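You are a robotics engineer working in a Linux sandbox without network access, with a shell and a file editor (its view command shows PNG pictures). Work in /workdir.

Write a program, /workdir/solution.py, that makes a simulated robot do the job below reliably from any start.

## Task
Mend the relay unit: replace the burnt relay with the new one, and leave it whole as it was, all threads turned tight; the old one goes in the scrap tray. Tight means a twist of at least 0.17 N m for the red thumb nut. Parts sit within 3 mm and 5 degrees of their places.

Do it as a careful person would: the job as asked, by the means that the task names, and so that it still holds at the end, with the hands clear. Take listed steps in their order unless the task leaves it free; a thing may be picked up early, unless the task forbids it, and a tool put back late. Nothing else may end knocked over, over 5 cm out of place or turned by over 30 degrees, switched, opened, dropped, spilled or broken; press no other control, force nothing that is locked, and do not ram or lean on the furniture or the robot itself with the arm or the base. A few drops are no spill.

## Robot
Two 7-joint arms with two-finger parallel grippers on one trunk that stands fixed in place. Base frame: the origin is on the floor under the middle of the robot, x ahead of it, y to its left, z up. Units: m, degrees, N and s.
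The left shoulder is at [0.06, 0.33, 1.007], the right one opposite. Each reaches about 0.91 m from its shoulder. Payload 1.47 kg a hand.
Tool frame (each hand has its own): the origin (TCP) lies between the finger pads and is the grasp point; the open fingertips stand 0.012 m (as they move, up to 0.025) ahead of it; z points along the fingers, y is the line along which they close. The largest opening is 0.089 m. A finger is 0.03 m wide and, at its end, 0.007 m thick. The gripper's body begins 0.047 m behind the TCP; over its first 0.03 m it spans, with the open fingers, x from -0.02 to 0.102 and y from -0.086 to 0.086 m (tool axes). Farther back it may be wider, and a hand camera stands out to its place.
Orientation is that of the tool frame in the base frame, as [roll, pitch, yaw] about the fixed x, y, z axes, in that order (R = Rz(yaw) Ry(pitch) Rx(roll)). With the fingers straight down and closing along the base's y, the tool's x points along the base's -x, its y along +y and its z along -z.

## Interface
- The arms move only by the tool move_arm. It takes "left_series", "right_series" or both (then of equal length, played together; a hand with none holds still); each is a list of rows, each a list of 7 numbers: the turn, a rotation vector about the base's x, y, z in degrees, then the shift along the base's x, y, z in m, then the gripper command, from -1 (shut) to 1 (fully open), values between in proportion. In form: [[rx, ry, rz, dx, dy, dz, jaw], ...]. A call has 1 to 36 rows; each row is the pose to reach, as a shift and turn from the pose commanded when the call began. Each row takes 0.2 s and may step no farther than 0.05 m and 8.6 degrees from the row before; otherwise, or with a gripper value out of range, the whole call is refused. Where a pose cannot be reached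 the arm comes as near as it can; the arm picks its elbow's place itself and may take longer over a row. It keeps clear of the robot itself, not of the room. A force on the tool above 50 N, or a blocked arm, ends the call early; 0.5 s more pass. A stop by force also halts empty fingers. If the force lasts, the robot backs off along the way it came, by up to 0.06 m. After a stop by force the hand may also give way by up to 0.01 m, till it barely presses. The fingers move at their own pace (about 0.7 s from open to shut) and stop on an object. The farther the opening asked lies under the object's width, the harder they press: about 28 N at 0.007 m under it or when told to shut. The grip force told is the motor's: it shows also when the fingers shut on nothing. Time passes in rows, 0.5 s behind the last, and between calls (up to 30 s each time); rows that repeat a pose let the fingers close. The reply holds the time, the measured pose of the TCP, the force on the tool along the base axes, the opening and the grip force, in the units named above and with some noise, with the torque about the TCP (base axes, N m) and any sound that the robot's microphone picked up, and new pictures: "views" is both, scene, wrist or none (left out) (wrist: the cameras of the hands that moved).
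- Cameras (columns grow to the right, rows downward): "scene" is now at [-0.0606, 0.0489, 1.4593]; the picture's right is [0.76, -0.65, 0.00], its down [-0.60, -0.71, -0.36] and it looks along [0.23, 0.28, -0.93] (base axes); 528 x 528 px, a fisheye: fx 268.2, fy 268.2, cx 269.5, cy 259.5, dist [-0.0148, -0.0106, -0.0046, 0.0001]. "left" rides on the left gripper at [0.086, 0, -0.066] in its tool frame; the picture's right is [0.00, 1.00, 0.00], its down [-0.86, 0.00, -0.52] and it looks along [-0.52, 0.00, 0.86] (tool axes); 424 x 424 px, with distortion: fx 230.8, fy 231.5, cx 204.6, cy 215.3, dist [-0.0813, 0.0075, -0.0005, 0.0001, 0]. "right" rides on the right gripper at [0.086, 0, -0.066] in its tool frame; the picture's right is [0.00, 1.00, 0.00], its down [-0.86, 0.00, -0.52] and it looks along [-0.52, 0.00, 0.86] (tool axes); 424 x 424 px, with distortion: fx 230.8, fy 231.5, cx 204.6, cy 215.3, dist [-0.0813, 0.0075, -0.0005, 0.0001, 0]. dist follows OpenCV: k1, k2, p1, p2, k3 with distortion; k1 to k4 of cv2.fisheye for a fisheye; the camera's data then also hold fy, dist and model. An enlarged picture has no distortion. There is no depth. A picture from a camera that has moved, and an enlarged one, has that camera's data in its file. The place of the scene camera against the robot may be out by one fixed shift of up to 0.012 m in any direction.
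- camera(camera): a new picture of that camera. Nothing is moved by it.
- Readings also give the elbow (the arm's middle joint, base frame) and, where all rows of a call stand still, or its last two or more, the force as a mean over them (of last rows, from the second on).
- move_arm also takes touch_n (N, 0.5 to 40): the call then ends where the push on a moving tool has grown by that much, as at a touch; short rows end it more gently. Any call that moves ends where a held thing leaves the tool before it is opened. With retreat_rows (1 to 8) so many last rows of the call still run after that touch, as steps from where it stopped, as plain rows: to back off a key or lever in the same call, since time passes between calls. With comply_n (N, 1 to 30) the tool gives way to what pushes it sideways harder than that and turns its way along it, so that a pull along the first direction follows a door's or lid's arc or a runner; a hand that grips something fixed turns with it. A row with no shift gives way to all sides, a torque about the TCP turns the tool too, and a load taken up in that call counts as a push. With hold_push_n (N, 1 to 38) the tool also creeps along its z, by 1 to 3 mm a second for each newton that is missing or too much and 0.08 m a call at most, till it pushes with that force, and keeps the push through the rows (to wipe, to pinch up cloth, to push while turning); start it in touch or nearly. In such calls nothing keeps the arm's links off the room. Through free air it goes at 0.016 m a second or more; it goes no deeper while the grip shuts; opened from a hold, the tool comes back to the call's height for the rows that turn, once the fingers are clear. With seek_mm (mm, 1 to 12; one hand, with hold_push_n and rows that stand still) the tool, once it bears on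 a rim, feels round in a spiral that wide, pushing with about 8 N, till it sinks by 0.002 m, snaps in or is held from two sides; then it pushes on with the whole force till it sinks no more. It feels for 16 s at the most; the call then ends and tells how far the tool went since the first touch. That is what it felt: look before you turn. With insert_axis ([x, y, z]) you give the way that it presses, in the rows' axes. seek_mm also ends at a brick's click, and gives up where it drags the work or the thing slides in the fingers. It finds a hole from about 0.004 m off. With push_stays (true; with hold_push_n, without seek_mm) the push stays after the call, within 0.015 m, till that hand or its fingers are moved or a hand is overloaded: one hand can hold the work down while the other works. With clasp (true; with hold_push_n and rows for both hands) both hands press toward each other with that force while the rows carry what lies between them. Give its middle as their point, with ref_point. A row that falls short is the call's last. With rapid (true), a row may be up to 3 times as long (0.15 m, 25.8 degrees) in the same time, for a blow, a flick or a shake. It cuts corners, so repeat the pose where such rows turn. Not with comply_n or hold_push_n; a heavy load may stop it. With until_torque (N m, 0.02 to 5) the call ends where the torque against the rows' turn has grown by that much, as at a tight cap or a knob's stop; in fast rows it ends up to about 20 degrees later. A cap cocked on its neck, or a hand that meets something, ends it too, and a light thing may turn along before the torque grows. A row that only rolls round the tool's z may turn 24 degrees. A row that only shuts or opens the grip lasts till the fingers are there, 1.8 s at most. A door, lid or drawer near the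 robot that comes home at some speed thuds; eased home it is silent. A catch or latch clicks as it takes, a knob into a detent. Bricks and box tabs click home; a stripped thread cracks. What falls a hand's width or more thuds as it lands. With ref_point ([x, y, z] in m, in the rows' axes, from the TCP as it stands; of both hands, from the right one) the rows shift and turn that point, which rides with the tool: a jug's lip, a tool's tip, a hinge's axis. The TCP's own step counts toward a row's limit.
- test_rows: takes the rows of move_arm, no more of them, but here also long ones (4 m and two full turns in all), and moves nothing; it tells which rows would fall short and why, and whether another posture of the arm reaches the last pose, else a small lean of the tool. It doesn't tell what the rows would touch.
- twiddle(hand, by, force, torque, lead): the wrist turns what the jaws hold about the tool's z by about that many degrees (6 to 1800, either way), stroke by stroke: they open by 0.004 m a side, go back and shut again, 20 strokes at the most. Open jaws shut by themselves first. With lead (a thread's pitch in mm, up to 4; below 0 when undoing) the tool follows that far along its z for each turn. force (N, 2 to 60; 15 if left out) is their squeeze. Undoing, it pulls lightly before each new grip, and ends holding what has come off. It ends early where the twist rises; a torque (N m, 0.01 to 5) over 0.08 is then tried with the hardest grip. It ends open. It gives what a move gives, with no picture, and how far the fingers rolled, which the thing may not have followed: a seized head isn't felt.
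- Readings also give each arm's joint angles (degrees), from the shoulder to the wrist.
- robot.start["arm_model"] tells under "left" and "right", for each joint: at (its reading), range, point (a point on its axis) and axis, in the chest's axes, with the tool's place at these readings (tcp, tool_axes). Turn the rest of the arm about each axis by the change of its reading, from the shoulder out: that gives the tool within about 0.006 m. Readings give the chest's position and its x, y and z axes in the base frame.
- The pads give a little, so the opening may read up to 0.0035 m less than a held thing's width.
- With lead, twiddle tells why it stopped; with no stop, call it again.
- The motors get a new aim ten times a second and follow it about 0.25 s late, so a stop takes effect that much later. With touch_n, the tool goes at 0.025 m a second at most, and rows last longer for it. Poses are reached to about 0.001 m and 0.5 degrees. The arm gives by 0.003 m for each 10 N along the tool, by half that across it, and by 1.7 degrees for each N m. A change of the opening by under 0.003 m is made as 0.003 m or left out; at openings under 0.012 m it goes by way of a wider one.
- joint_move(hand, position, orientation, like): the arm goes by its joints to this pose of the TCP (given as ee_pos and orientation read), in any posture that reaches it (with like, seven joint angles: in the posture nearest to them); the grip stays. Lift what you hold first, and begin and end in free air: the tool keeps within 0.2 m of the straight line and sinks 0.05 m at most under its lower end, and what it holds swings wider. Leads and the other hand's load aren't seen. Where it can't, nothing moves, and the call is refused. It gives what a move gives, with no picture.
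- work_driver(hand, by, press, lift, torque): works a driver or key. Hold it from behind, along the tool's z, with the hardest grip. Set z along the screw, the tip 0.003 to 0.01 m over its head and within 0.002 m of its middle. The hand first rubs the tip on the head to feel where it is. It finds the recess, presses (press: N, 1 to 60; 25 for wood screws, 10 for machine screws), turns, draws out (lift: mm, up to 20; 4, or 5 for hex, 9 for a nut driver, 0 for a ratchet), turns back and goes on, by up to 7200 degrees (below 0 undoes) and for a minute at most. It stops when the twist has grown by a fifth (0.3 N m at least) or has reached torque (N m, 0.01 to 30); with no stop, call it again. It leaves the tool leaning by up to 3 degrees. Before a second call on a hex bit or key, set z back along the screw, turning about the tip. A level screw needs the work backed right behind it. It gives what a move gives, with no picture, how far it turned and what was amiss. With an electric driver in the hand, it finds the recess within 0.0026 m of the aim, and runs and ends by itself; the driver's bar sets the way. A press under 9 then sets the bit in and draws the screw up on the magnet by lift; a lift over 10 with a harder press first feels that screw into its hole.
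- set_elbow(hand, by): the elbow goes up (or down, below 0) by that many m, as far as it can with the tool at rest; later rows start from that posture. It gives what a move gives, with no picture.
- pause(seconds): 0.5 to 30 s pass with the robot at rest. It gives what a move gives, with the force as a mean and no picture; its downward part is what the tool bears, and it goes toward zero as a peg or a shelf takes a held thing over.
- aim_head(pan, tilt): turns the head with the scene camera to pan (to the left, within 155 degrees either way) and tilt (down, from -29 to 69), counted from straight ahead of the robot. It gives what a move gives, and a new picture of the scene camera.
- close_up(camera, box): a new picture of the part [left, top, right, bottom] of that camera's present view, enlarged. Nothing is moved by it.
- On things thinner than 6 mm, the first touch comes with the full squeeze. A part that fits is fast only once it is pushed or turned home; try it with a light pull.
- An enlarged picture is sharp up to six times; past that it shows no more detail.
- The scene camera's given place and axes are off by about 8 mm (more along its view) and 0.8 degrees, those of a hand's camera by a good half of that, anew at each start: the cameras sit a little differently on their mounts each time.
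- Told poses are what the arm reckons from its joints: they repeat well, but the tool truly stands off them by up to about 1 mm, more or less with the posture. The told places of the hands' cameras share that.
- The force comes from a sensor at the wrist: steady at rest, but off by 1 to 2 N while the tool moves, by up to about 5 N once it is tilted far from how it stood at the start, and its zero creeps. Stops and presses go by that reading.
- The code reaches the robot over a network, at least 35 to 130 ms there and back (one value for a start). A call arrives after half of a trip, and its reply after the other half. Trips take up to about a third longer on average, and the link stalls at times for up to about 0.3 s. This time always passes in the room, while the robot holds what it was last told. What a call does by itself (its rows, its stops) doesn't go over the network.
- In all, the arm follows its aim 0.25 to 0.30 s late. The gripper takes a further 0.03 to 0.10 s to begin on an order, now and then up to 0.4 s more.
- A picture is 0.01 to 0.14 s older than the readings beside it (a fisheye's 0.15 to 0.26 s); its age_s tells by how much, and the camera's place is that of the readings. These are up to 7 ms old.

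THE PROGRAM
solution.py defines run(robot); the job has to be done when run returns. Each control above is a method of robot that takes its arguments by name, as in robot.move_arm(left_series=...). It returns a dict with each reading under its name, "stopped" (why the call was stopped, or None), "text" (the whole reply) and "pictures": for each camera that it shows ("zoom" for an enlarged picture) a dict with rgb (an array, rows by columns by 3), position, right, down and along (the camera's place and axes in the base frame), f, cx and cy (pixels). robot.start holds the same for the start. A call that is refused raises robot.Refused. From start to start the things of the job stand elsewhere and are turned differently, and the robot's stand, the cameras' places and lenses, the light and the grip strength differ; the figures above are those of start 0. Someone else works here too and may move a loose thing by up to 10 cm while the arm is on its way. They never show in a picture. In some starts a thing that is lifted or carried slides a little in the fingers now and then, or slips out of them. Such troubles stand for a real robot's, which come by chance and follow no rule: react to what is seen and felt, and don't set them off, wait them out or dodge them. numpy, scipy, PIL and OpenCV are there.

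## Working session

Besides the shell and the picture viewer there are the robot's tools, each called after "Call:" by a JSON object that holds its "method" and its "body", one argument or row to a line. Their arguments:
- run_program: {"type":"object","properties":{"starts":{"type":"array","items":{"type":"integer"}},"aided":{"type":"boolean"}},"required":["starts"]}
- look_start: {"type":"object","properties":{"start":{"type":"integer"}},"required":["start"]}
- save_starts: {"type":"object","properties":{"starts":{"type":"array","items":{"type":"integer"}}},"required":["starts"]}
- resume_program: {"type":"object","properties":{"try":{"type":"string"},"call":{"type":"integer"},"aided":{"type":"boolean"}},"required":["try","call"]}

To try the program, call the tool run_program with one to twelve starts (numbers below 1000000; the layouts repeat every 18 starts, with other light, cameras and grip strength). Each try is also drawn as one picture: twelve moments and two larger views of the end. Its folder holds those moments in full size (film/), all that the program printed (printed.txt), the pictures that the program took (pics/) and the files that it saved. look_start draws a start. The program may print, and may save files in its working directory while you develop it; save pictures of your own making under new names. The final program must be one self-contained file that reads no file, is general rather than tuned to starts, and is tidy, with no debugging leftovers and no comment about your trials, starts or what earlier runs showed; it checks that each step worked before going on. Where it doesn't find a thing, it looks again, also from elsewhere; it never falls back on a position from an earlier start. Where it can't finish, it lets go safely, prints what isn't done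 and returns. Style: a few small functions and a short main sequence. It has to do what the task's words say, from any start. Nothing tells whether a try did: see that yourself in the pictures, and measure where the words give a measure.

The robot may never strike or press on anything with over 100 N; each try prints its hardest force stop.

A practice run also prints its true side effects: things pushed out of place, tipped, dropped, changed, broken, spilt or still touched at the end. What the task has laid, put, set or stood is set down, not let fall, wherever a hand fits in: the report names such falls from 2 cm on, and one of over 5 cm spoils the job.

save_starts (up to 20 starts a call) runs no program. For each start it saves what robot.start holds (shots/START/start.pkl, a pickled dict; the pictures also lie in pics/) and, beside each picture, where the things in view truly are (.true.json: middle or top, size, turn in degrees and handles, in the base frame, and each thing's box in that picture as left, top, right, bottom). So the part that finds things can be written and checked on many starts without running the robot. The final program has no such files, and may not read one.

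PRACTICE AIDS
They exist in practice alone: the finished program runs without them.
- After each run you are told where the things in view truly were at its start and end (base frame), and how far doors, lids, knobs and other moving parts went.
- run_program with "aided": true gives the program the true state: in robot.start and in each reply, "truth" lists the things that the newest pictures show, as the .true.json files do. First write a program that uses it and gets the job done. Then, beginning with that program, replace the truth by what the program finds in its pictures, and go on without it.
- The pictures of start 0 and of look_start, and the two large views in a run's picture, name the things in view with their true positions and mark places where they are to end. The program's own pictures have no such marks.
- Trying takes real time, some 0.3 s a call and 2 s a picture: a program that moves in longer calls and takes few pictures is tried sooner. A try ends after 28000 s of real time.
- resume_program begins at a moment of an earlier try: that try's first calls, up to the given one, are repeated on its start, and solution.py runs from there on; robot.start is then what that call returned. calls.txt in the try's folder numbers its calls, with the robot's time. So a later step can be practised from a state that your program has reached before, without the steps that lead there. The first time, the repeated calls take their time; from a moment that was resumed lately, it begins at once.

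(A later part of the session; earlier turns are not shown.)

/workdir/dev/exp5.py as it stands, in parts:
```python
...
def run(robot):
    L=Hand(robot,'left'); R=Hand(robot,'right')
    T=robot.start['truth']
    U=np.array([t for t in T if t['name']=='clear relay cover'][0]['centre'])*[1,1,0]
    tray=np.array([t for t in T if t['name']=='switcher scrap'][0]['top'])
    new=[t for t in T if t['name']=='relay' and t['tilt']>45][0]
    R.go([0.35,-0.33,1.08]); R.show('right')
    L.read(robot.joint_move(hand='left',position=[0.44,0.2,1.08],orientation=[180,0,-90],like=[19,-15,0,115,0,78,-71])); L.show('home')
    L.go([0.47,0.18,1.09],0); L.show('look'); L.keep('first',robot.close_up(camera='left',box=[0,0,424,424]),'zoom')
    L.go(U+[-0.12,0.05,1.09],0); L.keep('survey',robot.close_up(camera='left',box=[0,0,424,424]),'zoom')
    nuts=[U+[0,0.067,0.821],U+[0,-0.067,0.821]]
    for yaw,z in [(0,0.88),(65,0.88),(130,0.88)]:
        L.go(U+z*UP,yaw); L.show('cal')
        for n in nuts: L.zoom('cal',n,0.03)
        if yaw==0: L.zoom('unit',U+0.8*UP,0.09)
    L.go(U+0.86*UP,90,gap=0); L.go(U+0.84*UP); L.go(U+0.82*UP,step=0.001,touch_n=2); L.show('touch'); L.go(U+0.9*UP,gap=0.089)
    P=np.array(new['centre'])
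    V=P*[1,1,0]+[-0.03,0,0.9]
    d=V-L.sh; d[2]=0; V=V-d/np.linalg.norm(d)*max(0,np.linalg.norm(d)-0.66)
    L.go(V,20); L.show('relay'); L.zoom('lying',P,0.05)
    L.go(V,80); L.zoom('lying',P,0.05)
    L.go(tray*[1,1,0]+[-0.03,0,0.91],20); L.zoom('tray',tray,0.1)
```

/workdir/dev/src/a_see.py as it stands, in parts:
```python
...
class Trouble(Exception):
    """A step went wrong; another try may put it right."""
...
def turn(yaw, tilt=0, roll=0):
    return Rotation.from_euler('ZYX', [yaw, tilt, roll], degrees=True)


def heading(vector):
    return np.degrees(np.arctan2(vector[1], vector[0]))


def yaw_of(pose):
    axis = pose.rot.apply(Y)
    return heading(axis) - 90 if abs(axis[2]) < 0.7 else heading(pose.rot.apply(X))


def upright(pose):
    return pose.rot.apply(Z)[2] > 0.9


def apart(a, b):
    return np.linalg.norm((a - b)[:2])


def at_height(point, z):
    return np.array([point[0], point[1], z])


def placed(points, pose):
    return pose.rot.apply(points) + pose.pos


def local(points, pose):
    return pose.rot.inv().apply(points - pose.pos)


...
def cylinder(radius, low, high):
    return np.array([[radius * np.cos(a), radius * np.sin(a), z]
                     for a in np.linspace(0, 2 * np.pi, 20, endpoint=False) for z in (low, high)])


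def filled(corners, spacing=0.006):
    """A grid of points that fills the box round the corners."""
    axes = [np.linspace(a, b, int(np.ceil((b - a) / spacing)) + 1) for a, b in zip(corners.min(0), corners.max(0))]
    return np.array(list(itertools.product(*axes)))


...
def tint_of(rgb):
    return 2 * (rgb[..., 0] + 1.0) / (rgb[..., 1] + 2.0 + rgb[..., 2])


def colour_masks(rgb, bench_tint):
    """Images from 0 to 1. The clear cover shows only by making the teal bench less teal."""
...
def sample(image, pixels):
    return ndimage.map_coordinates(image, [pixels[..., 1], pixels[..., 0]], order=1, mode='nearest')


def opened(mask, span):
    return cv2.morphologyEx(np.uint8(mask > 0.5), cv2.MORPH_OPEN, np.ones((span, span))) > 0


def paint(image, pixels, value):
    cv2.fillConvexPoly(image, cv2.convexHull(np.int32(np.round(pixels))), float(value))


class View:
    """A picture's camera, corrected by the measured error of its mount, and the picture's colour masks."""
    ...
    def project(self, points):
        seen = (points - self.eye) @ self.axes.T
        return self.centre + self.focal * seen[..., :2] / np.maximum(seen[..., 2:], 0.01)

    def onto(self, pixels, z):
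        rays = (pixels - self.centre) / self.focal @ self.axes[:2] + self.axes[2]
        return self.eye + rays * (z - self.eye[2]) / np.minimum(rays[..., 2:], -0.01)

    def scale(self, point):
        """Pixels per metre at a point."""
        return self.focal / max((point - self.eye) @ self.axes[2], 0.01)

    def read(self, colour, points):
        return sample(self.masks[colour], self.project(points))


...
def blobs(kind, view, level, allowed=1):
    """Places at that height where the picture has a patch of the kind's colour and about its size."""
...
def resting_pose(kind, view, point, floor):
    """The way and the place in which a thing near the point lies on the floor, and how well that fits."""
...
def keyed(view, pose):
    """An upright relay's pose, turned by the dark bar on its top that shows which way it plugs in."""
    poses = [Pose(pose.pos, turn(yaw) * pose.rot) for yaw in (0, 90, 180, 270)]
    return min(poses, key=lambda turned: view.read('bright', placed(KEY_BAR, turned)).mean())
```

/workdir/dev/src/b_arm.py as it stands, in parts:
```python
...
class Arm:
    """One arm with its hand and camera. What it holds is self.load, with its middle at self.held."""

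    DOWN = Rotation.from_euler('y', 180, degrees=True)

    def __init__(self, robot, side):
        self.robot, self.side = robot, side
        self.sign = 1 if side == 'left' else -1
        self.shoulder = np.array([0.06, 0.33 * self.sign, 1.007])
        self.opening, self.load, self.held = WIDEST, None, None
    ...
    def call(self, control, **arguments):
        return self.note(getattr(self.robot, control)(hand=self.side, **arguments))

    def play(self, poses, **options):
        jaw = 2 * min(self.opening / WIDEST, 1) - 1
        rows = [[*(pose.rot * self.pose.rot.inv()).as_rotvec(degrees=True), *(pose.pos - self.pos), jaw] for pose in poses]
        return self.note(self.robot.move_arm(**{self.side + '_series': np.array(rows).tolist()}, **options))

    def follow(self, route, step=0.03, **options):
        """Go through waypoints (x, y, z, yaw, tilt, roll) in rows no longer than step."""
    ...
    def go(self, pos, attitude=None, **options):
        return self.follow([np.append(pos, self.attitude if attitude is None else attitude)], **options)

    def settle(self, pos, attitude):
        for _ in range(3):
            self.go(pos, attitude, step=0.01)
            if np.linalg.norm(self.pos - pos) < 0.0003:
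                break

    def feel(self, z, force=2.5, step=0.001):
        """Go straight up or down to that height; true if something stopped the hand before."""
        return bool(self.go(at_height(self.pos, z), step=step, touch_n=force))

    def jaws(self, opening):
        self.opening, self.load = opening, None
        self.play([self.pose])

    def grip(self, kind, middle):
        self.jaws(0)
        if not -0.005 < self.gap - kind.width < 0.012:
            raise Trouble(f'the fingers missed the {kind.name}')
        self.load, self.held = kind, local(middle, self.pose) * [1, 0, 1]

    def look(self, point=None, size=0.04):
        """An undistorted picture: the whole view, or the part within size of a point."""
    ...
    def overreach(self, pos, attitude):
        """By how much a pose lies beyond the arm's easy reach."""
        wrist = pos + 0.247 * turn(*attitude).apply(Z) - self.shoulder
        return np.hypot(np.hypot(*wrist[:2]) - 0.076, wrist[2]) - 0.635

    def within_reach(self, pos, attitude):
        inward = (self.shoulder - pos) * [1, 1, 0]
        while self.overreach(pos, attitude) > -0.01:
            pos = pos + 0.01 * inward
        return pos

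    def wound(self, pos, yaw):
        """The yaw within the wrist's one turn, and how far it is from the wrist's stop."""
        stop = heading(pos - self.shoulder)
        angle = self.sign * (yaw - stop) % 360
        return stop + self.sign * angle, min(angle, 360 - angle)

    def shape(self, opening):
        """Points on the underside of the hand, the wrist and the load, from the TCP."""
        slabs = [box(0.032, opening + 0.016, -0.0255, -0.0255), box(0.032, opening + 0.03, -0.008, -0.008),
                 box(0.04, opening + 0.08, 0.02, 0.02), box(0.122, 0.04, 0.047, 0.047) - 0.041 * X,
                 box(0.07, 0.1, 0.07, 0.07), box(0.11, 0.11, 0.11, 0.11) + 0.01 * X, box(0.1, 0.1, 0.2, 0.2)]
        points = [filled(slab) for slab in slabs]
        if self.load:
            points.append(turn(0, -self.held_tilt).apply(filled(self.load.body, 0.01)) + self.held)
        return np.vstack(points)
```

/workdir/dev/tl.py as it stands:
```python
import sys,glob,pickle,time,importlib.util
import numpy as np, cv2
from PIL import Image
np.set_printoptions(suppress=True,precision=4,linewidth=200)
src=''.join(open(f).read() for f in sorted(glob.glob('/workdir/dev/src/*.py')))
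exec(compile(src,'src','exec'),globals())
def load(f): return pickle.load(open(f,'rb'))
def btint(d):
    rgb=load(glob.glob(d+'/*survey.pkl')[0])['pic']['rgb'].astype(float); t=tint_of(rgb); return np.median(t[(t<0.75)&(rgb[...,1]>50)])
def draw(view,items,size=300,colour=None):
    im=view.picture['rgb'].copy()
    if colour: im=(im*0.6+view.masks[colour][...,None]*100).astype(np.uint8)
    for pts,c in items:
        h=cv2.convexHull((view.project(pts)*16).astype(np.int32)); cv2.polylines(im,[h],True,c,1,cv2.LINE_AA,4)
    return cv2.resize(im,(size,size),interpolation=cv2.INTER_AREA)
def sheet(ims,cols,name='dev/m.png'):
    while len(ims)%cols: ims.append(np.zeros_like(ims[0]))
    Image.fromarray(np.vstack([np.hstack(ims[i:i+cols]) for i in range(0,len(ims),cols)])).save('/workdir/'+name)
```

```bash
cd /workdir; python3 - <<'E'
s=open('dev/src/b_arm.py').read()
s=s.replace('''What it holds is self.load, with its middle at self.held."""''','''self.load is the kind it holds, self.held its pose in the hand."""''')
s=s.replace('''    def grip(self, kind, middle):
        self.jaws(0)
        if not -0.005 < self.gap - kind.width < 0.012:
            raise Trouble(f'the fingers missed the {kind.name}')
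        self.load, self.held = kind, local(middle, self.pose) * [1, 0, 1]
''','''    def grip(self, kind, pose):
        self.jaws(0)
        if not -0.005 < self.gap - kind.width < 0.012:
            raise Trouble(f'the fingers missed the {kind.name}')
        self.load, self.held = kind, Pose(local(pose.pos, self.pose) * [1, 0, 1], self.pose.rot.inv() * pose.rot)

    def release(self):
        self.jaws(self.gap + 0.014)
        self.go(self.pos + 0.035 * Z)
''')
s=s.replace("points.append(turn(0, -self.held_tilt).apply(filled(self.load.body, 0.01)) + self.held)","points.append(placed(filled(self.load.body, 0.01), self.held))")
open('dev/src/b_arm.py','w').write(s)
E
cat > dev/src/c_site.py <<'E'


class Site:
    """Both arms, the unit's pose, and maps of the bench round it as it was last seen."""

    CELL = 0.0025
    CARD_SLOPE = 2.6

    def __init__(self, left, right, studs):
        self.left, self.right = left, right
        self.corner = at_height(np.mean(studs, axis=0) - [0.35, 0.45, 0], 0)
        self.untouched = {COVER, BURNT}
        self.socket = None
        self.measure(studs)

    def measure(self, studs):
        """Set the unit's pose from the middles of its two tight nuts, the left one first."""
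        self.studs = studs
        self.unit = Pose(np.mean(studs, axis=0) - NUT_LEVEL * Z, turn(heading(studs[0] - studs[1]) - 90))
        self.level, self.yaw = self.unit.pos[2], yaw_of(self.unit)

    def at(self, x, y, z=0):
        return placed([x, y, z], self.unit)

    def cells(self, points):
        return (points - self.corner)[..., 1::-1] / self.CELL

    def unit_boxes(self):
        posts = [box(0.025, 0.025, 0, 0.081) + side * STUD_SPACING / 2 * Y for side in (1, -1)]
        boxes = [box(0.024, 0.205, 0, 0.006), box(0.058, 0.17, 0, 0.022), box(0.052, 0.156, 0, 0.067)] + posts
        return [placed(corners, self.unit) for corners in boxes]

    def remap(self, view):
        """Map the free bench, the loose things, the leaning card and the wall from a high view."""
        self.view = view
        grid = at_height(self.corner, self.level) + self.CELL * np.moveaxis(np.indices((260, 380, 1)), 0, -1)[:, :, 0]
        teal = opened(view.read('teal', grid), 4)
        self.bench = np.zeros(teal.shape)
        paint(self.bench, np.argwhere(teal)[:, ::-1], 1)
        self.room = ndimage.distance_transform_edt(~opened(~teal, 2)) * self.CELL
        tray = view.read('yellow', grid) > 0.5
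        self.loose = np.select([self.room > 0, view.read('red', grid) > 0.3, ndimage.binary_erosion(tray, iterations=5), tray],
                               [0, 0.015, 0.004, 0.023], 0.04)
        self.loose = ndimage.grey_opening(self.loose, 3)
        self.forget(np.vstack(self.unit_boxes()))
        patches, _ = ndimage.label(opened((view.read('pale', grid) > 0.5) * self.loose * self.bench > 0, 3))
        card = (patches > 0) & (np.bincount(patches.ravel())[patches] * self.CELL ** 2 > 0.004)
        self.tall = self.CARD_SLOPE * self.CELL * np.cumsum(np.maximum.accumulate(card), axis=0).clip(0, 42)
        self.bench[self.tall > 0.02] = 0
        self.tall[:, np.nonzero(teal)[1].max():] = 1

    def forget(self, corners):
        """Take a thing off the map of loose things."""
        middle = corners.mean(axis=0)
        grown = corners + 0.004 * np.sign(corners - middle)
        paint(self.loose, self.cells(self.view.onto(self.view.project(grown), self.level)), 0)

    def open_bench(self, view):
        """The pixels of a picture that look at the bench beside the unit."""
        pixels = np.moveaxis(np.indices(view.masks['teal'].shape)[::-1], 0, -1)
        mask = sample(self.bench, self.cells(view.onto(pixels, self.level)))
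        for corners in self.unit_boxes()[2:]:
            paint(mask, view.project(corners), 0)
        return mask

    def heights(self, margin):
        heights = np.maximum(self.loose, self.tall)
        for corners in self.unit_boxes():
            paint(heights, self.cells(corners), corners[:, 2].max() - self.level)
        return self.level + ndimage.grey_dilation(heights, 2 * round(margin / self.CELL) + 1)

    def lowest(self, heights, shape, pos, attitude):
        """The lowest height of the TCP over this place at which the shape clears everything."""
        points = turn(*attitude).apply(shape)
        return np.max(sample(heights, self.cells(points + pos)) - points[:, 2])

    def travel(self, arm, pos, attitude, margin=0.01):
        """Go to a pose, or as low over it as is clear, rising on the way over what is there."""
        start, end = np.append(arm.pos, arm.attitude), np.append(pos, attitude)
        route = np.linspace(start, end, 2 + int(max(apart(start, end) / 0.008, np.abs(end - start)[3:].max() / 5)))
        heights, shape = self.heights(margin), arm.shape(max(arm.gap, arm.opening))
        need = np.maximum(route[:, 2], [self.lowest(heights, shape, w[:3], w[3:]) + margin for w in route])
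        route[:, 2] = np.minimum(np.maximum.accumulate(need), np.maximum.accumulate(need[::-1])[::-1])
        if route[:, 2].max() > self.level + 0.42:
            raise Trouble('the way is blocked')
        arm.follow(route, step=0.018 if arm.load else 0.035)

    def free_spot(self, arm, wish, attitude, height, radius, length=0):
        """The clear place nearest to the wish where the arm can leave a thing, long along its hand's x."""
        heights, shape = self.heights(0.01), arm.shape(0.05)
        along = turn(attitude[0]).apply(np.outer([-0.5, -0.25, 0, 0.25, 0.5], length * X))
        spots = filled(box(0.4, 0.6, 0, 0), 0.01) + self.at(-0.1, 0, height)
        spots = spots[sample(self.room, self.cells(spots[:, None] + along)).min(axis=1) > radius]
        for spot in sorted(spots, key=lambda spot: apart(spot, wish)):
            if (self.lowest(heights, shape, spot, attitude) < spot[2] + 0.005
                    and self.left.overreach(spot, (0, 0, 0)) < -0.01 and arm.overreach(spot, attitude) < 0):
                return spot
        raise Trouble('there is no free place on the bench')


# ---------------------------------------------------------------- finding

def rest(arm):
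    """Lift the hand away from the work, with the elbow up and the wrist in the middle of its turn."""
    if arm.pos[2] < BENCH + 0.3:
        arm.go(at_height(arm.pos, arm.pos[2] + 0.06))
    arm.go([0.42, 0.27 * arm.sign, BENCH + 0.34], (arm.attitude[0], 0, 0))


def unwind(arm):
    pos = [0.42, 0.15 * arm.sign, BENCH + 0.35]
    arm.go(pos, (arm.attitude[0], 0, 0))
    arm.call('joint_move', position=pos, orientation=[180, 0, -90 * arm.sign], like=[27, -15, 0, 115, 0, 78, -63])


def find_nuts(arm):
    """The two nuts on the unit, the left one first; those printed on the card have no bench round them."""
    arm.jaws(0)
    for x, y in ((0.47, 0.18), (0.55, 0.05), (0.4, 0.25)):
        arm.go([x, y, BENCH + 0.35], (0, 0, 0))
        view = arm.look()
        arm.bench_tint = np.median(tint_of(view.picture['rgb'])[view.masks['teal'] > 0])
        ring = cylinder(0.03, 0, 0)
        reds = [p for p in blobs(NUT, view, BENCH + NUT_LEVEL) if view.read('teal', p + ring).mean() > 0.15]
        for pair in itertools.combinations(reds, 2):
            if abs(apart(*pair) - STUD_SPACING) < 0.012 and view.read('pale', np.mean(pair, axis=0) + ring).mean() < 0.5:
                return sorted(pair, key=lambda p: -p[1]), view
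    raise Trouble('the unit is not to be seen')


def sight_nut(arm, stud):
    view = arm.look(stud, 0.03)
    found = [p for p in blobs(NUT, view, stud[2]) if apart(p, stud) < 0.025]
    if not found:
        raise Trouble('a nut on the unit is not to be seen')
    return view.picture, fit(NUT, view, Pose(found[0], turn(0)), [X, Y, (found[0] - view.eye) / 0.1])[0].pos


def solve_mount(sightings, studs):
    """The camera's mounting error and the nuts' places that agree with all sightings (picture, place, stud)."""
    def errors(guess):
        nuts = np.column_stack([guess[6:].reshape(2, 2), [studs[0][2]] * 2])
        result = [*guess[:3] / 0.007, *guess[3:6] / 0.005, (apart(*nuts) - STUD_SPACING) / 0.0005]
        for picture, place, index in sightings:
            told, true = View(picture, np.zeros(6)), View(picture, guess[:6])
            result += [*(true.project(nuts[index]) - told.project(place)) / told.focal / 0.0015,
                       np.log(true.scale(nuts[index]) / told.scale(place)) / (0.08 * np.linalg.norm(place - told.eye))]
        return result

    best = optimize.least_squares(errors, np.r_[np.zeros(6), studs[0][:2], studs[1][:2]], x_scale=0.01, loss='soft_l1').x
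    return best[:6], [np.append(place, studs[0][2]) for place in best[6:].reshape(2, 2)]


def cover_top(site):
    """Touch the middle of the unit with shut fingers; how far over the seated cover's top that was."""
    arm, top = site.left, site.at(0, 0, COVER_LEVEL + 0.0235 + FINGERTIP)
    arm.opening = 0
    site.travel(arm, top + 0.03 * Z, (site.yaw + WORK_YAW, 0, 0))
    arm.feel(top[2] + 0.012, step=0.003) or arm.feel(top[2] - 0.012, 2)
    rise = arm.pos[2] - top[2]
    arm.go(arm.pos + 0.02 * Z)
    return rise


def find_unit(left, right):
    """Find the unit, and measure it and the left camera's mount by looking from several sides and by touch."""
    left.mount = np.zeros(6)
    studs, view = find_nuts(left)
    site = Site(left, right, studs)
    site.remap(view)
    sightings = [(*sight_nut(left, studs[index]), index) for index in (0, 1)]
    left.opening = 0.07
    for index, yaw in ((1, 0), (1, 130), (0, 130), (0, 65), (0, 0)):
        site.travel(left, studs[index] + 0.05 * Z, (yaw, 0, 0))
        sightings.append((*sight_nut(left, studs[index]), index))
    rise = cover_top(site)
    if abs(rise) > 0.011:
        raise Trouble('the top of the unit was not felt')
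    left.mount, studs = solve_mount(sightings, [stud + rise * Z for stud in studs])
    site.measure(studs)
    return site


def lookouts(site):
    """Views of the bench from above, first from where it is mapped anew, then from elsewhere."""
    arm = site.left
    for number, (x, y, yaw) in enumerate(((-0.12, 0.05, 0), (-0.12, 0.05, 0), (0, -0.08, 60), (0.02, 0.15, 110))):
        arm.opening = 0
        site.travel(arm, arm.within_reach(site.at(x, y, 0.35 if yaw == 0 else 0.28), (yaw, 0, 0)), (yaw, 0, 0))
        view = arm.look()
        if yaw == 0:
            site.remap(view)
        yield view


def inspect(site, kind, point):
    """The pose of a thing on the bench near the point from close by, or None if it isn't there."""
    arm, results = site.left, []
    arm.opening = 0.07
    for yaw in (80, 10):
        site.travel(arm, arm.within_reach(at_height(point, site.level + 0.16), (yaw, 0, 0)), (yaw, 0, 0))
        view = arm.look(point, 0.035 + np.abs(kind.body).max())
        near = [p for p in blobs(kind, view, point[2], site.open_bench(view)) if apart(p, point) < 0.04]
        if near:
            in_tray = kind is not TRAY and view.read('yellow', near[0] + cylinder(0.028, 0, 0)).mean() > 0.5
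            results.append(resting_pose(kind, view, near[0], site.level + 0.004 * in_tray))
            if results[-1][1] > 0.62:
                break
    pose, score = max(results, key=lambda result: result[1], default=(None, 0))
    return pose if score > 0.35 else None


def find(site, kind):
    """The pose of a loose thing of that kind on the bench, or None."""
    for view in lookouts(site):
        for point in blobs(kind, view, site.level + np.ptp(kind.body[:, 2]) / 2, site.open_bench(view))[:2]:
            pose = inspect(site, kind, point)
            if pose:
                return pose
    return None


# ---------------------------------------------------------------- picking and placing

def plan_grasp(site, kind, pose, arms, tilt=0, exact=False):
    """The clearest way to take a thing, or None. An exact grasp is centred and doesn't lean."""
    heights, plans = site.heights(0.0025), []
    yaws = range(0, 360, 30) if kind is NUT and upright(pose) else (0, 180)
    for arm, spare in itertools.product(arms, (0.018, 0.008)):
        shape = arm.shape(kind.width + spare)
        for yaw, shift, lean in itertools.product(yaws, *([[0], [0]] if exact else [(0, -0.007, 0.007), (0, 10, 20)])):
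            yaw, from_stop = arm.wound(pose.pos, yaw_of(pose) + yaw)
            outward = np.radians(heading(pose.pos - arm.shoulder) - yaw)
            attitude = (yaw, tilt - lean * np.cos(outward), lean * np.sin(outward))
            pos = pose.pos + turn(*attitude).apply([shift, 0, kind.grip])
            if from_stop < 12 or arm.overreach(pos + 0.02 * Z, attitude) > 0 or tilt and abs(yaw - TIP_YAW) > 50:
                continue
            rise = max(0, site.lowest(heights, shape, pos, attitude) + 0.0015 - pos[2])
            if not exact or rise < (0.004 if tilt else 0.002):
                cost = rise / 0.002 + lean / 5 + abs(shift) / 0.004 + (spare < 0.01) + (arm is site.right)
                offset = pos + min(rise, 0.2 * kind.width) * Z - pose.pos
                plans.append((cost + abs(arm.sign * yaw - WORK_YAW) / 200, Grasp(arm, offset, attitude, kind.width + spare)))
    return min(plans, key=lambda plan: plan[0], default=(0, None))[1]


def pick(site, kind, pose, grasp):
    """Come over the thing, see that it's still there, take it and lift it a little."""
    arm = grasp.arm
    arm.opening = grasp.opening
    site.travel(arm, pose.pos + grasp.offset + 0.055 * Z, grasp.attitude)
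    seen, score = fit(kind, arm.look(pose.pos, 0.02 + np.abs(kind.body).max()), pose, [X, Y], [Z], (0.006, 0.003, 0.001))
    if score < 0.2 or apart(seen.pos, pose.pos) > 0.012:
        raise Trouble(f'the {kind.name} is no longer where it was')
    if arm is site.left and kind is not COVER and score > 0.5:
        pose = Pose(seen.pos, pose.rot)
    goal = pose.pos + grasp.offset
    arm.go(at_height(goal, max(goal[2] + 0.035, arm.pos[2] - 0.02)), grasp.attitude)
    if arm.go(goal, grasp.attitude, step=0.004, touch_n=4) and arm.pos[2] > goal[2] + 0.004:
        raise Trouble(f'the fingers met something over the {kind.name}')
    arm.grip(kind, pose)
    if arm.feel(arm.pos[2] + 0.008, 8, 0.004):
        raise Trouble(f'the {kind.name} is stuck')


def put(site, arm, place, attitude):
    """Carry the load over a place, lower it till it bears, and let go."""
    bottom = turn(*attitude).apply(placed(arm.load.body, arm.held))[:, 2].min()
    goal = at_height(place - turn(*attitude).apply(arm.held.pos), site.level - bottom)
    site.travel(arm, goal, attitude)
    arm.feel(goal[2] + 0.009, 4, 0.004) or arm.feel(goal[2] - 0.012)
    arm.release()


def make_ready(site, kind):
    """Bring a loose thing upright to where the left hand can take it exactly; returns its pose and that grasp."""
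    for _ in range(5):
        pose = find(site, kind)
        if pose is None:
            raise Trouble(f'the {kind.name} is not to be seen')
        site.forget(placed(kind.body, pose))
        grasp = plan_grasp(site, kind, pose, [site.left], 0 if upright(pose) else TIP_TILTS[0], exact=True)
        if grasp and upright(pose):
            return pose, grasp
        if grasp and kind is not COVER and turn(grasp.attitude[0]).apply(X) @ pose.rot.apply(Z) < 0.5:
            attitude = (TIP_YAW, TIP_TILTS[1], 0)
        else:
            grasp = plan_grasp(site, kind, pose, [site.left, site.right])
            if grasp is None:
                raise Trouble(f'the {kind.name} is out of reach')
            yaw = grasp.attitude[0] - yaw_of(pose) + (WORK_YAW if upright(pose) else TIP_YAW + 180)
            attitude = (grasp.arm.wound(site.at(-0.15, -0.08), yaw)[0], grasp.attitude[1], 0)
        spot = site.free_spot(grasp.arm, site.at(-0.15, -0.08), attitude, 0.032, 0.06, 0.11 * (kind is COVER))
        if grasp.arm is site.right:
            rest(site.left)
            unwind(site.right)
        pick(site, kind, pose, grasp)
        put(site, grasp.arm, spot, attitude)
        if grasp.arm is site.right:
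            rest(site.right)
    raise Trouble(f'the {kind.name} will not stand up')


def look_in_hand(arm):
    """Measure where the load sits along the fingers, since it may have slid."""
    kind, axes = arm.load, arm.pose.rot.as_matrix().T
    pose = Pose(placed(arm.held.pos, arm.pose), arm.pose.rot * arm.held.rot)
    if kind is COVER:
        view = arm.look(pose.pos - 0.05 * axes[0] + 0.02 * Z, 0.045)
        pose = Pose(pose.pos, arm.pose.rot)
        pose, _ = fit(COVER, view, pose, [axes[2]])
        tries = [fit(HOLE, view, Pose(pose.pos + shift * axes[0], pose.rot), axes[:2], (), (0.002, 0.001))
                 for shift in (-0.008, -0.004, 0, 0.004, 0.008)]
        pose, score = max(tries, key=lambda result: result[1])
    else:
        pose, score = fit(kind, arm.look(pose.pos, 0.032), pose, axes)
    if score > 0.2:
        arm.held = Pose(local(pose.pos, arm.pose) * [1, 0, 1], arm.held.rot)


def bring(site, kind, seat, yaw):
    """Fetch a loose thing and hold it exactly over its seat; returns the TCP's place when it's seated."""
    arm = site.left
    pose, grasp = make_ready(site, kind)
    if kind is NEW:
        yaw += grasp.attitude[0] - yaw_of(pose)
    attitude = (arm.wound(seat, yaw)[0], 0, 0)
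    pick(site, kind, pose, grasp)
    site.travel(arm, site.at(-0.06, local(seat, site.unit)[1], 0.11 + kind.grip), attitude)
    look_in_hand(arm)
    site.travel(arm, seat - turn(*attitude).apply(arm.held.pos), attitude)
    if kind is NUT:
        look_in_hand(arm)
    goal = seat - turn(*attitude).apply(arm.held.pos)
    arm.settle(at_height(goal, arm.pos[2]), attitude)
    return goal


def seat(arm, goal, travel, force):
    """Lower the load onto its seat, feeling round for it if it stops short; true if it's home."""
    if not arm.feel(goal[2] + travel, 3, 0.004):
        arm.settle(at_height(goal, arm.pos[2]), (arm.attitude[0], 0, 0))
        arm.feel(goal[2] - 0.004)
    if arm.pos[2] > goal[2] + 0.003:
        arm.play([arm.pose] * 5, hold_push_n=force, seek_mm=4)
    return arm.pos[2] < goal[2] + 0.003
E
cat > dev/src/d_job.py <<'E'


# ---------------------------------------------------------------- the steps

def take_from_unit(site, kind, pose, rise):
    """Grip a fitted part across the unit and draw it straight up."""
    arm, attitude = site.left, (site.yaw + WORK_YAW, 0, 0)
    goal = pose.pos + kind.grip * Z
    arm.opening = kind.width + 0.018
    site.travel(arm, goal, attitude)
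    arm.settle(at_height(goal, arm.pos[2]), attitude)
    if arm.feel(goal[2], 4, 0.004) and arm.pos[2] > goal[2] + 0.004:
        raise Trouble(f'the fingers met something over the {kind.name}')
    arm.grip(kind, pose)
    site.untouched.discard(kind)
    if arm.feel(goal[2] + rise, 8 if kind is COVER else 30, 0.004):
        raise Trouble(f'the {kind.name} is stuck')


def nut_rise(site, stud):
    """How far the nut on a stud stands over its seat, or None if there's none."""
    arm = site.left
    arm.opening = 0.038
    site.travel(arm, stud + 0.05 * Z, (NUT_YAW, 0, 0))
    pose, score = fit(NUT, arm.look(stud, 0.03), Pose(stud + 0.003 * Z, turn(0)), [Z])
    return pose.pos[2] - stud[2] if score > 0.5 else None


def twiddle(site, stud, rise, **arguments):
    arm, goal = site.left, stud + (NUT.grip + max(rise, 0)) * Z
    if arm.go(goal, (NUT_YAW, 0, 0), step=0.004, touch_n=4):
        raise Trouble('the fingers met the nut')
    arm.settle(goal, (NUT_YAW, 0, 0))
    return arm.call('twiddle', force=30, **arguments)


def take_nut_off(site, index):
    arm, stud = site.left, site.studs[index]
    next(lookouts(site))
    spot = site.free_spot(arm, site.at(-0.06, 0.13 * (1 - 2 * index)), (NUT_YAW, 0, 0), 0.03, 0.035)
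    for _ in range(6):
        rise = nut_rise(site, stud)
        if rise is None:
            return
        if 'come off' in twiddle(site, stud, rise, by=-1080, lead=-PITCH_MM):
            arm.grip(NUT, Pose(arm.pos - NUT.grip * Z, turn(0)))
            if not arm.feel(stud[2] + 0.017 + NUT.grip, 5, 0.002):
                return put(site, arm, spot, (NUT_YAW, 0, 0))
            arm.release()
    raise Trouble('the nut does not come off')


def take_cover_off(site):
    arm, attitude = site.left, (site.yaw + WORK_YAW, 0, 0)
    rise = 0
    if COVER in site.untouched:
        next(lookouts(site))
    elif find(site, COVER):
        return
    else:
        rise = cover_top(site)
    spot = site.free_spot(arm, site.at(-0.09, 0), attitude, 0.048, 0.045, 0.12)
    take_from_unit(site, COVER, Pose(site.at(0, 0, COVER_LEVEL + max(rise, 0)), turn(*attitude)), 0.066 - max(rise, 0))
    put(site, arm, spot, attitude)


def view_sockets(site):
    arm = site.left
    arm.opening = 0.07
    site.travel(arm, site.at(0, 0.03, 0.15), (site.yaw + WORK_YAW, 0, 0))
    return arm.look(site.at(0, 0, 0.06), 0.075)


def find_burnt_socket(site):
    """Which relay is burnt; its neighbours show which way round the new one goes in."""
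    view, top = view_sockets(site), filled(box(0.02, 0.02, 0.0125, 0.0125), 0.002)
    relays = [Pose(site.at(0, k * SOCKET_SPACING, RELAY_LEVEL), site.unit.rot) for k in (-1, 0, 1)]
    relays.sort(key=lambda pose: np.median(view.read('bright', placed(top, pose))))
    if any(view.read('orange', placed(top, pose)).mean() < 0.5 for pose in relays[1:]):
        raise Trouble('the relays are not to be seen')
    site.socket = Pose(relays[0].pos, keyed(view, relays[2]).rot)


def scrap_old_relay(site):
    arm = site.left
    tray = find(site, TRAY)
    if tray is None:
        raise Trouble('the tray is not to be seen')
    pose = None if BURNT in site.untouched else find(site, BURNT)
    if pose and np.all(np.abs(local(pose.pos, tray))[:2] < [0.042, 0.032]):
        return
    if pose:
        site.forget(placed(BURNT.body, pose))
        grasp = plan_grasp(site, BURNT, pose, [arm])
        if grasp is None:
            raise Trouble('the burnt relay is out of reach')
        pick(site, BURNT, pose, grasp)
    else:
        take_from_unit(site, BURNT, site.socket, 0.02)
    attitude = (WORK_YAW, arm.attitude[1], 0)
    site.travel(arm, arm.within_reach(tray.pos + [0, 0.03, 0.11], attitude), attitude)
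    tray, score = fit(TRAY, arm.look(tray.pos, 0.1), tray, [X, Y], [Z], (0.01, 0.004, 0.002))
    if score < 0.3:
        raise Trouble('the tray is no longer where it was')
    put(site, arm, tray.pos, attitude)
    scrap_old_relay(site)


def plug_in_new_relay(site):
    arm = site.left
    goal = bring(site, NEW, site.socket.pos, yaw_of(site.socket))
    if not seat(arm, goal, 0.017, 22):
        raise Trouble('the new relay does not go in')
    if not arm.feel(arm.pos[2] + 0.01, 9, 0.0006):
        raise Trouble('the new relay is not fast')
    arm.feel(goal[2] - 0.008, 20)
    arm.release()


def put_cover_on(site):
    arm = site.left
    goal = bring(site, COVER, site.at(0, 0, COVER_LEVEL), site.yaw + WORK_YAW)
    if not seat(arm, goal, 0.016, 8):
        raise Trouble('the cover does not go down')
    arm.release()
    if abs(cover_top(site)) > 0.002:
        raise Trouble('the cover is not seated')


def put_nut_on(site, index):
    arm, stud = site.left, site.studs[index]
    for _ in range(8):
        rise = nut_rise(site, stud)
        if rise is None:
            goal = bring(site, NUT, stud + THREAD_LENGTH * Z, NUT_YAW + 45)
            if not seat(arm, goal, 0.011, 8):
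                raise Trouble('the nut does not go onto its stud')
            arm.go(arm.pos, (NUT_YAW - 60, 0, 0), hold_push_n=4)
            arm.release()
        elif 'torque' in twiddle(site, stud, rise, by=1080, lead=PITCH_MM, torque=TIGHT):
            if abs(nut_rise(site, stud) or 0) < 0.0012:
                return
    raise Trouble('the nut does not get tight')


def let_go(site):
    """Set down what a hand still holds, and get both hands clear."""
    for arm in (site.left, site.right):
        if arm.load and not arm.feel(arm.pos[2] + 0.02, 8, 0.004):
            attitude = (arm.attitude[0], arm.attitude[1], 0)
            put(site, arm, site.free_spot(arm, site.at(-0.12, 0), attitude, 0.04, 0.04, 0.12 * (arm.load is COVER)), attitude)
        elif arm.pos[2] < site.level + 0.15:
            arm.release()
    rest(site.right)


def attempt(site, step, *arguments):
    for _ in range(5):
        try:
            step(site, *arguments)
            return True
        except (Trouble, site.left.robot.Refused) as trouble:
            print(f'{trouble}; looking again')
        try:
            let_go(site)
        except (Trouble, site.left.robot.Refused) as trouble:
            print(trouble)
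    return False


STEPS = [('stand the new relay up', make_ready, NEW),
         ('take the left nut off', take_nut_off, 0),
         ('take the right nut off', take_nut_off, 1),
         ('take the cover off', take_cover_off),
         ('find the burnt relay', find_burnt_socket),
         ('put the burnt relay in the scrap tray', scrap_old_relay),
         ('plug the new relay in', plug_in_new_relay),
         ('put the cover on', put_cover_on),
         ('tighten the left nut', put_nut_on, 0),
         ('tighten the right nut', put_nut_on, 1)]


def run(robot):
    left, right = Arm(robot, 'left'), Arm(robot, 'right')
    rest(right)
    unwind(left)
    site = find_unit(left, right)
    for number, (_, *step) in enumerate(STEPS):
        if not attempt(site, *step):
            print('Not done:', '; '.join(name for name, *_ in STEPS[number:]))
            break
    else:
        print('The relay unit is mended.')
    rest(left)
E
cat > dev/t_site.py <<'E'
from tl import *
M=load('dev/mounts.pkl'); ims=[]
class FakeRobot:
    def __init__(s,i): s.start=load(f'shots/{i}/start.pkl')
for d in sorted(glob.glob('runs/007_*')):
    i=int(d.split('start')[1]); rb=FakeRobot(i); L,R=Arm(rb,'left'),Arm(rb,'right'); bt=btint(d)
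    D=load(d+'/001_first.pkl'); view=View(D['pic'],np.zeros(6),colour_masks(D['pic']['rgb'],0.6))
    L.jaws=lambda *a:0; L.go=lambda *a:0; L.look=lambda:view
    studs,_=find_nuts(L)
    T={t['name']:t for t in load(d+'/002_survey.pkl')['truth'] if t.get('tilt',0)>45 or t['name']!='relay'}
    site=Site(L,R,studs); U=np.array(T['clear relay cover']['centre']); e=(site.unit.pos-U)[:2]
    site.measure([at_height(U+s*0.067*Y,0.814) for s in (1,-1)])
    D=load(d+'/002_survey.pkl'); view=View(D['pic'],M[d],colour_masks(D['pic']['rgb'],L.bench_tint)); t0=time.time(); site.remap(view); t1=time.time()-t0
    ob=site.open_bench(view)
    found={K.name:[p[:2].round(3).tolist() for p in blobs(K,view,0.755,ob)] for K in (NEW,TRAY,NUT,BURNT,COVER)}
    t=[t for t in load(d+'/011_lying.pkl')['truth'] if t['name']=='relay' and t['tilt']>45][0]
    pose=Pose(np.array(t['centre'])-0.006*turn(t['yaw']).apply(X),turn(t['yaw']+180,90)); site.forget(placed(NEW.body,pose))
    t0=time.time(); g1=plan_grasp(site,NEW,pose,[L],-25,True); g2=plan_grasp(site,NEW,pose,[L,R]); t2=time.time()-t0
    f=lambda g: g and (g.arm.side,(g.offset*1e3).round(1).tolist(),np.round(g.attitude).tolist(),round(g.opening,3))
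    t0=time.time()
    sp=[site.free_spot(L,site.at(-0.15,-0.08),(115,65,0),0.032,0.06),site.free_spot(L,site.at(-0.09,0),(90,0,0),0.048,0.045,0.12)]+[site.free_spot(L,site.at(-0.06,y),(75,0,0),0.03,0.035) for y in (0.13,-0.13)]
    print(i,U[:2],e,round(L.bench_tint,3),{k:v for k,v in found.items() if v},'\n    ',t['yaw'],f(g1),f(g2),[(p-U)[:2].round(2).tolist() for p in sp],np.round([t1,t2,time.time()-t0],1))
    h=site.heights(0)-0.74; im=cv2.applyColorMap(np.uint8(np.clip(np.sqrt(np.maximum(h,0)/0.3),0,1)*255),cv2.COLORMAP_TURBO)[...,::-1].copy()
    im[site.bench==0]//=2
    for p in sp: cv2.circle(im,tuple(int(c) for c in site.cells(p)),4,(255,255,255),-1)
    cv2.circle(im,tuple(int(c) for c in site.cells(pose.pos)),4,(255,128,0),-1)
    ims.append(im[::-1,::-1])
sheet(ims,4)
E
python3 dev/t_site.py
```

```text
1 [0.6  0.15] [-0.0017  0.0007] 0.633 {'new relay': [[0.63, -0.05]], 'tray': [[0.647, 0.396]]} 
     -36.0 None ('left', [0.0, 0.0, 23.1], [144.0, 0.0, -0.0], np.float64(0.046)) [[-0.12, -0.08], [-0.09, 0.0], [-0.06, 0.13], [-0.06, -0.13]] [0. 0. 0.]
10 [0.55 0.1 ] [ 0.0023 -0.0052] 0.598 {'new relay': [[0.476, -0.088]], 'tray': [[0.515, 0.307]]} 
     146.0 None ('left', [0.0, 0.0, 23.1], [146.0, 0.0, 0.0], np.float64(0.046)) [[-0.12, -0.08], [-0.09, 0.0], [-0.09, 0.13], [-0.06, -0.13]] [0. 0. 0.]
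11 [0.65 0.2 ] [0.0023 0.002 ] 0.61 {'new relay': [[0.753, 0.192]], 'tray': [[0.609, 0.432]]} 
     -160.0 None ('left', [0.0, 0.0, 23.1], [20.0, 0.0, -0.0], np.float64(0.046)) [[-0.12, -0.08], [-0.09, 0.0], [-0.06, 0.13], [-0.06, -0.13]] [0. 0. 0.]
13 [0.6 0.1] [ 0.0003 -0.0003] 0.656 {'new relay': [[0.502, 0.088]], 'tray': [[0.602, 0.277]], 'cover': [[2.066, -0.051]]} 
     -148.0 None ('left', [-5.9, -3.7, 17.5], [32.0, 0.0, -0.0], np.float64(0.046)) [[-0.12, -0.1], [-0.17, 0.0], [-0.1, 0.13], [-0.06, -0.13]] [0. 0. 0.]
17 [0.55 0.1 ] [ 0.0061 -0.0092] 0.617 {'new relay': [[0.56, -0.135]], 'tray': [[0.552, 0.325]], 'cover': [[1.951, -0.062]]} 
     -173.0 None ('left', [0.0, 0.0, 17.5], [7.0, 0.0, -0.0], np.float64(0.046)) [[-0.12, -0.08], [-0.09, 0.0], [-0.06, 0.13], [-0.06, -0.13]] [0. 0. 0.]
3 [0.6  0.15] [ 0.0095 -0.0023] 0.574 {'new relay': [[0.475, 0.161]], 'tray': [[0.538, 0.377]], 'cover': [[1.981, 0.415]]} 
     90.0 None ('left', [0.0, 0.0, 23.1], [90.0, 0.0, -0.0], np.float64(0.046)) [[-0.12, -0.11], [-0.19, 0.0], [-0.1, 0.13], [-0.06, -0.13]] [0. 0. 0.]
4 [0.65 0.1 ] [0.0044 0.0012] 0.607 {'new relay': [[0.727, -0.048]], 'tray': [[0.678, 0.295]]} 
     109.0 None ('right', [-2.8, -1.2, 17.3], [-251.0, -1.0, -10.0], np.float64(0.036)) [[-0.12, -0.08], [-0.09, 0.0], [-0.06, 0.13], [-0.06, -0.13]] [0. 0. 0.]
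5 [0.55 0.1 ] [0.0058 0.    ] 0.625 {'new relay': [[0.531, -0.061]], 'tray': [[0.387, 0.093]], 'cover': [[1.993, -0.089]]} 
     43.0 None ('left', [5.1, 4.8, 23.1], [43.0, 0.0, -0.0], np.float64(0.036)) [[-0.12, -0.17], [-0.09, 0.14], [-0.06, 0.13], [-0.08, -0.13]] [0. 0. 0.]
6 [0.6 0.1] [ 0.0049 -0.0018] 0.654 {'new relay': [[0.527, 0.054]], 'tray': [[0.624, 0.341]], 'cover': [[1.999, 0.384]]} 
     141.0 None ('left', [0.0, 0.0, 23.1], [141.0, 0.0, -0.0], np.float64(0.046)) [[-0.12, -0.11], [-0.14, 0.0], [-0.06, 0.13], [-0.06, -0.13]] [0. 0. 0.]
7 [0.7 0.1] [-0.      0.0045] 0.625 {'new relay': [[0.616, -0.005]], 'tray': [[0.638, 0.285]]} 
     118.0 None ('left', [0.0, 0.0, 23.1], [118.0, 0.0, -0.0], np.float64(0.046)) [[-0.12, -0.02], [-0.1, 0.03], [-0.1, 0.1], [-0.07, -0.17]] [0. 0. 0.]
8 [0.6 0.1] [0.0023 0.0046] 0.562 {'new relay': [[0.758, -0.105]], 'tray': [[0.577, 0.279]], 'cover': [[1.905, -0.042]]} 
     -71.0 None ('right', [-5.7, -1.9, 22.0], [-71.0, -0.0, 20.0], np.float64(0.046)) [[-0.12, -0.08], [-0.09, 0.0], [-0.1, 0.11], [-0.06, -0.13]] [0. 0. 0.]
9 [0.65 0.1 ] [ 0.0066 -0.0007] 0.596 {'new relay': [[0.705, -0.025]], 'tray': [[0.655, 0.29]], 'cover': [[2.041, 0.368]]} 
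     -169.0 None ('right', [0.0, 0.0, 23.1], [-169.0, 0.0, -0.0], np.float64(0.046)) [[-0.12, -0.08], [-0.09, 0.0], [-0.09, 0.13], [-0.06, -0.13]] [0. 0. 0.]
```

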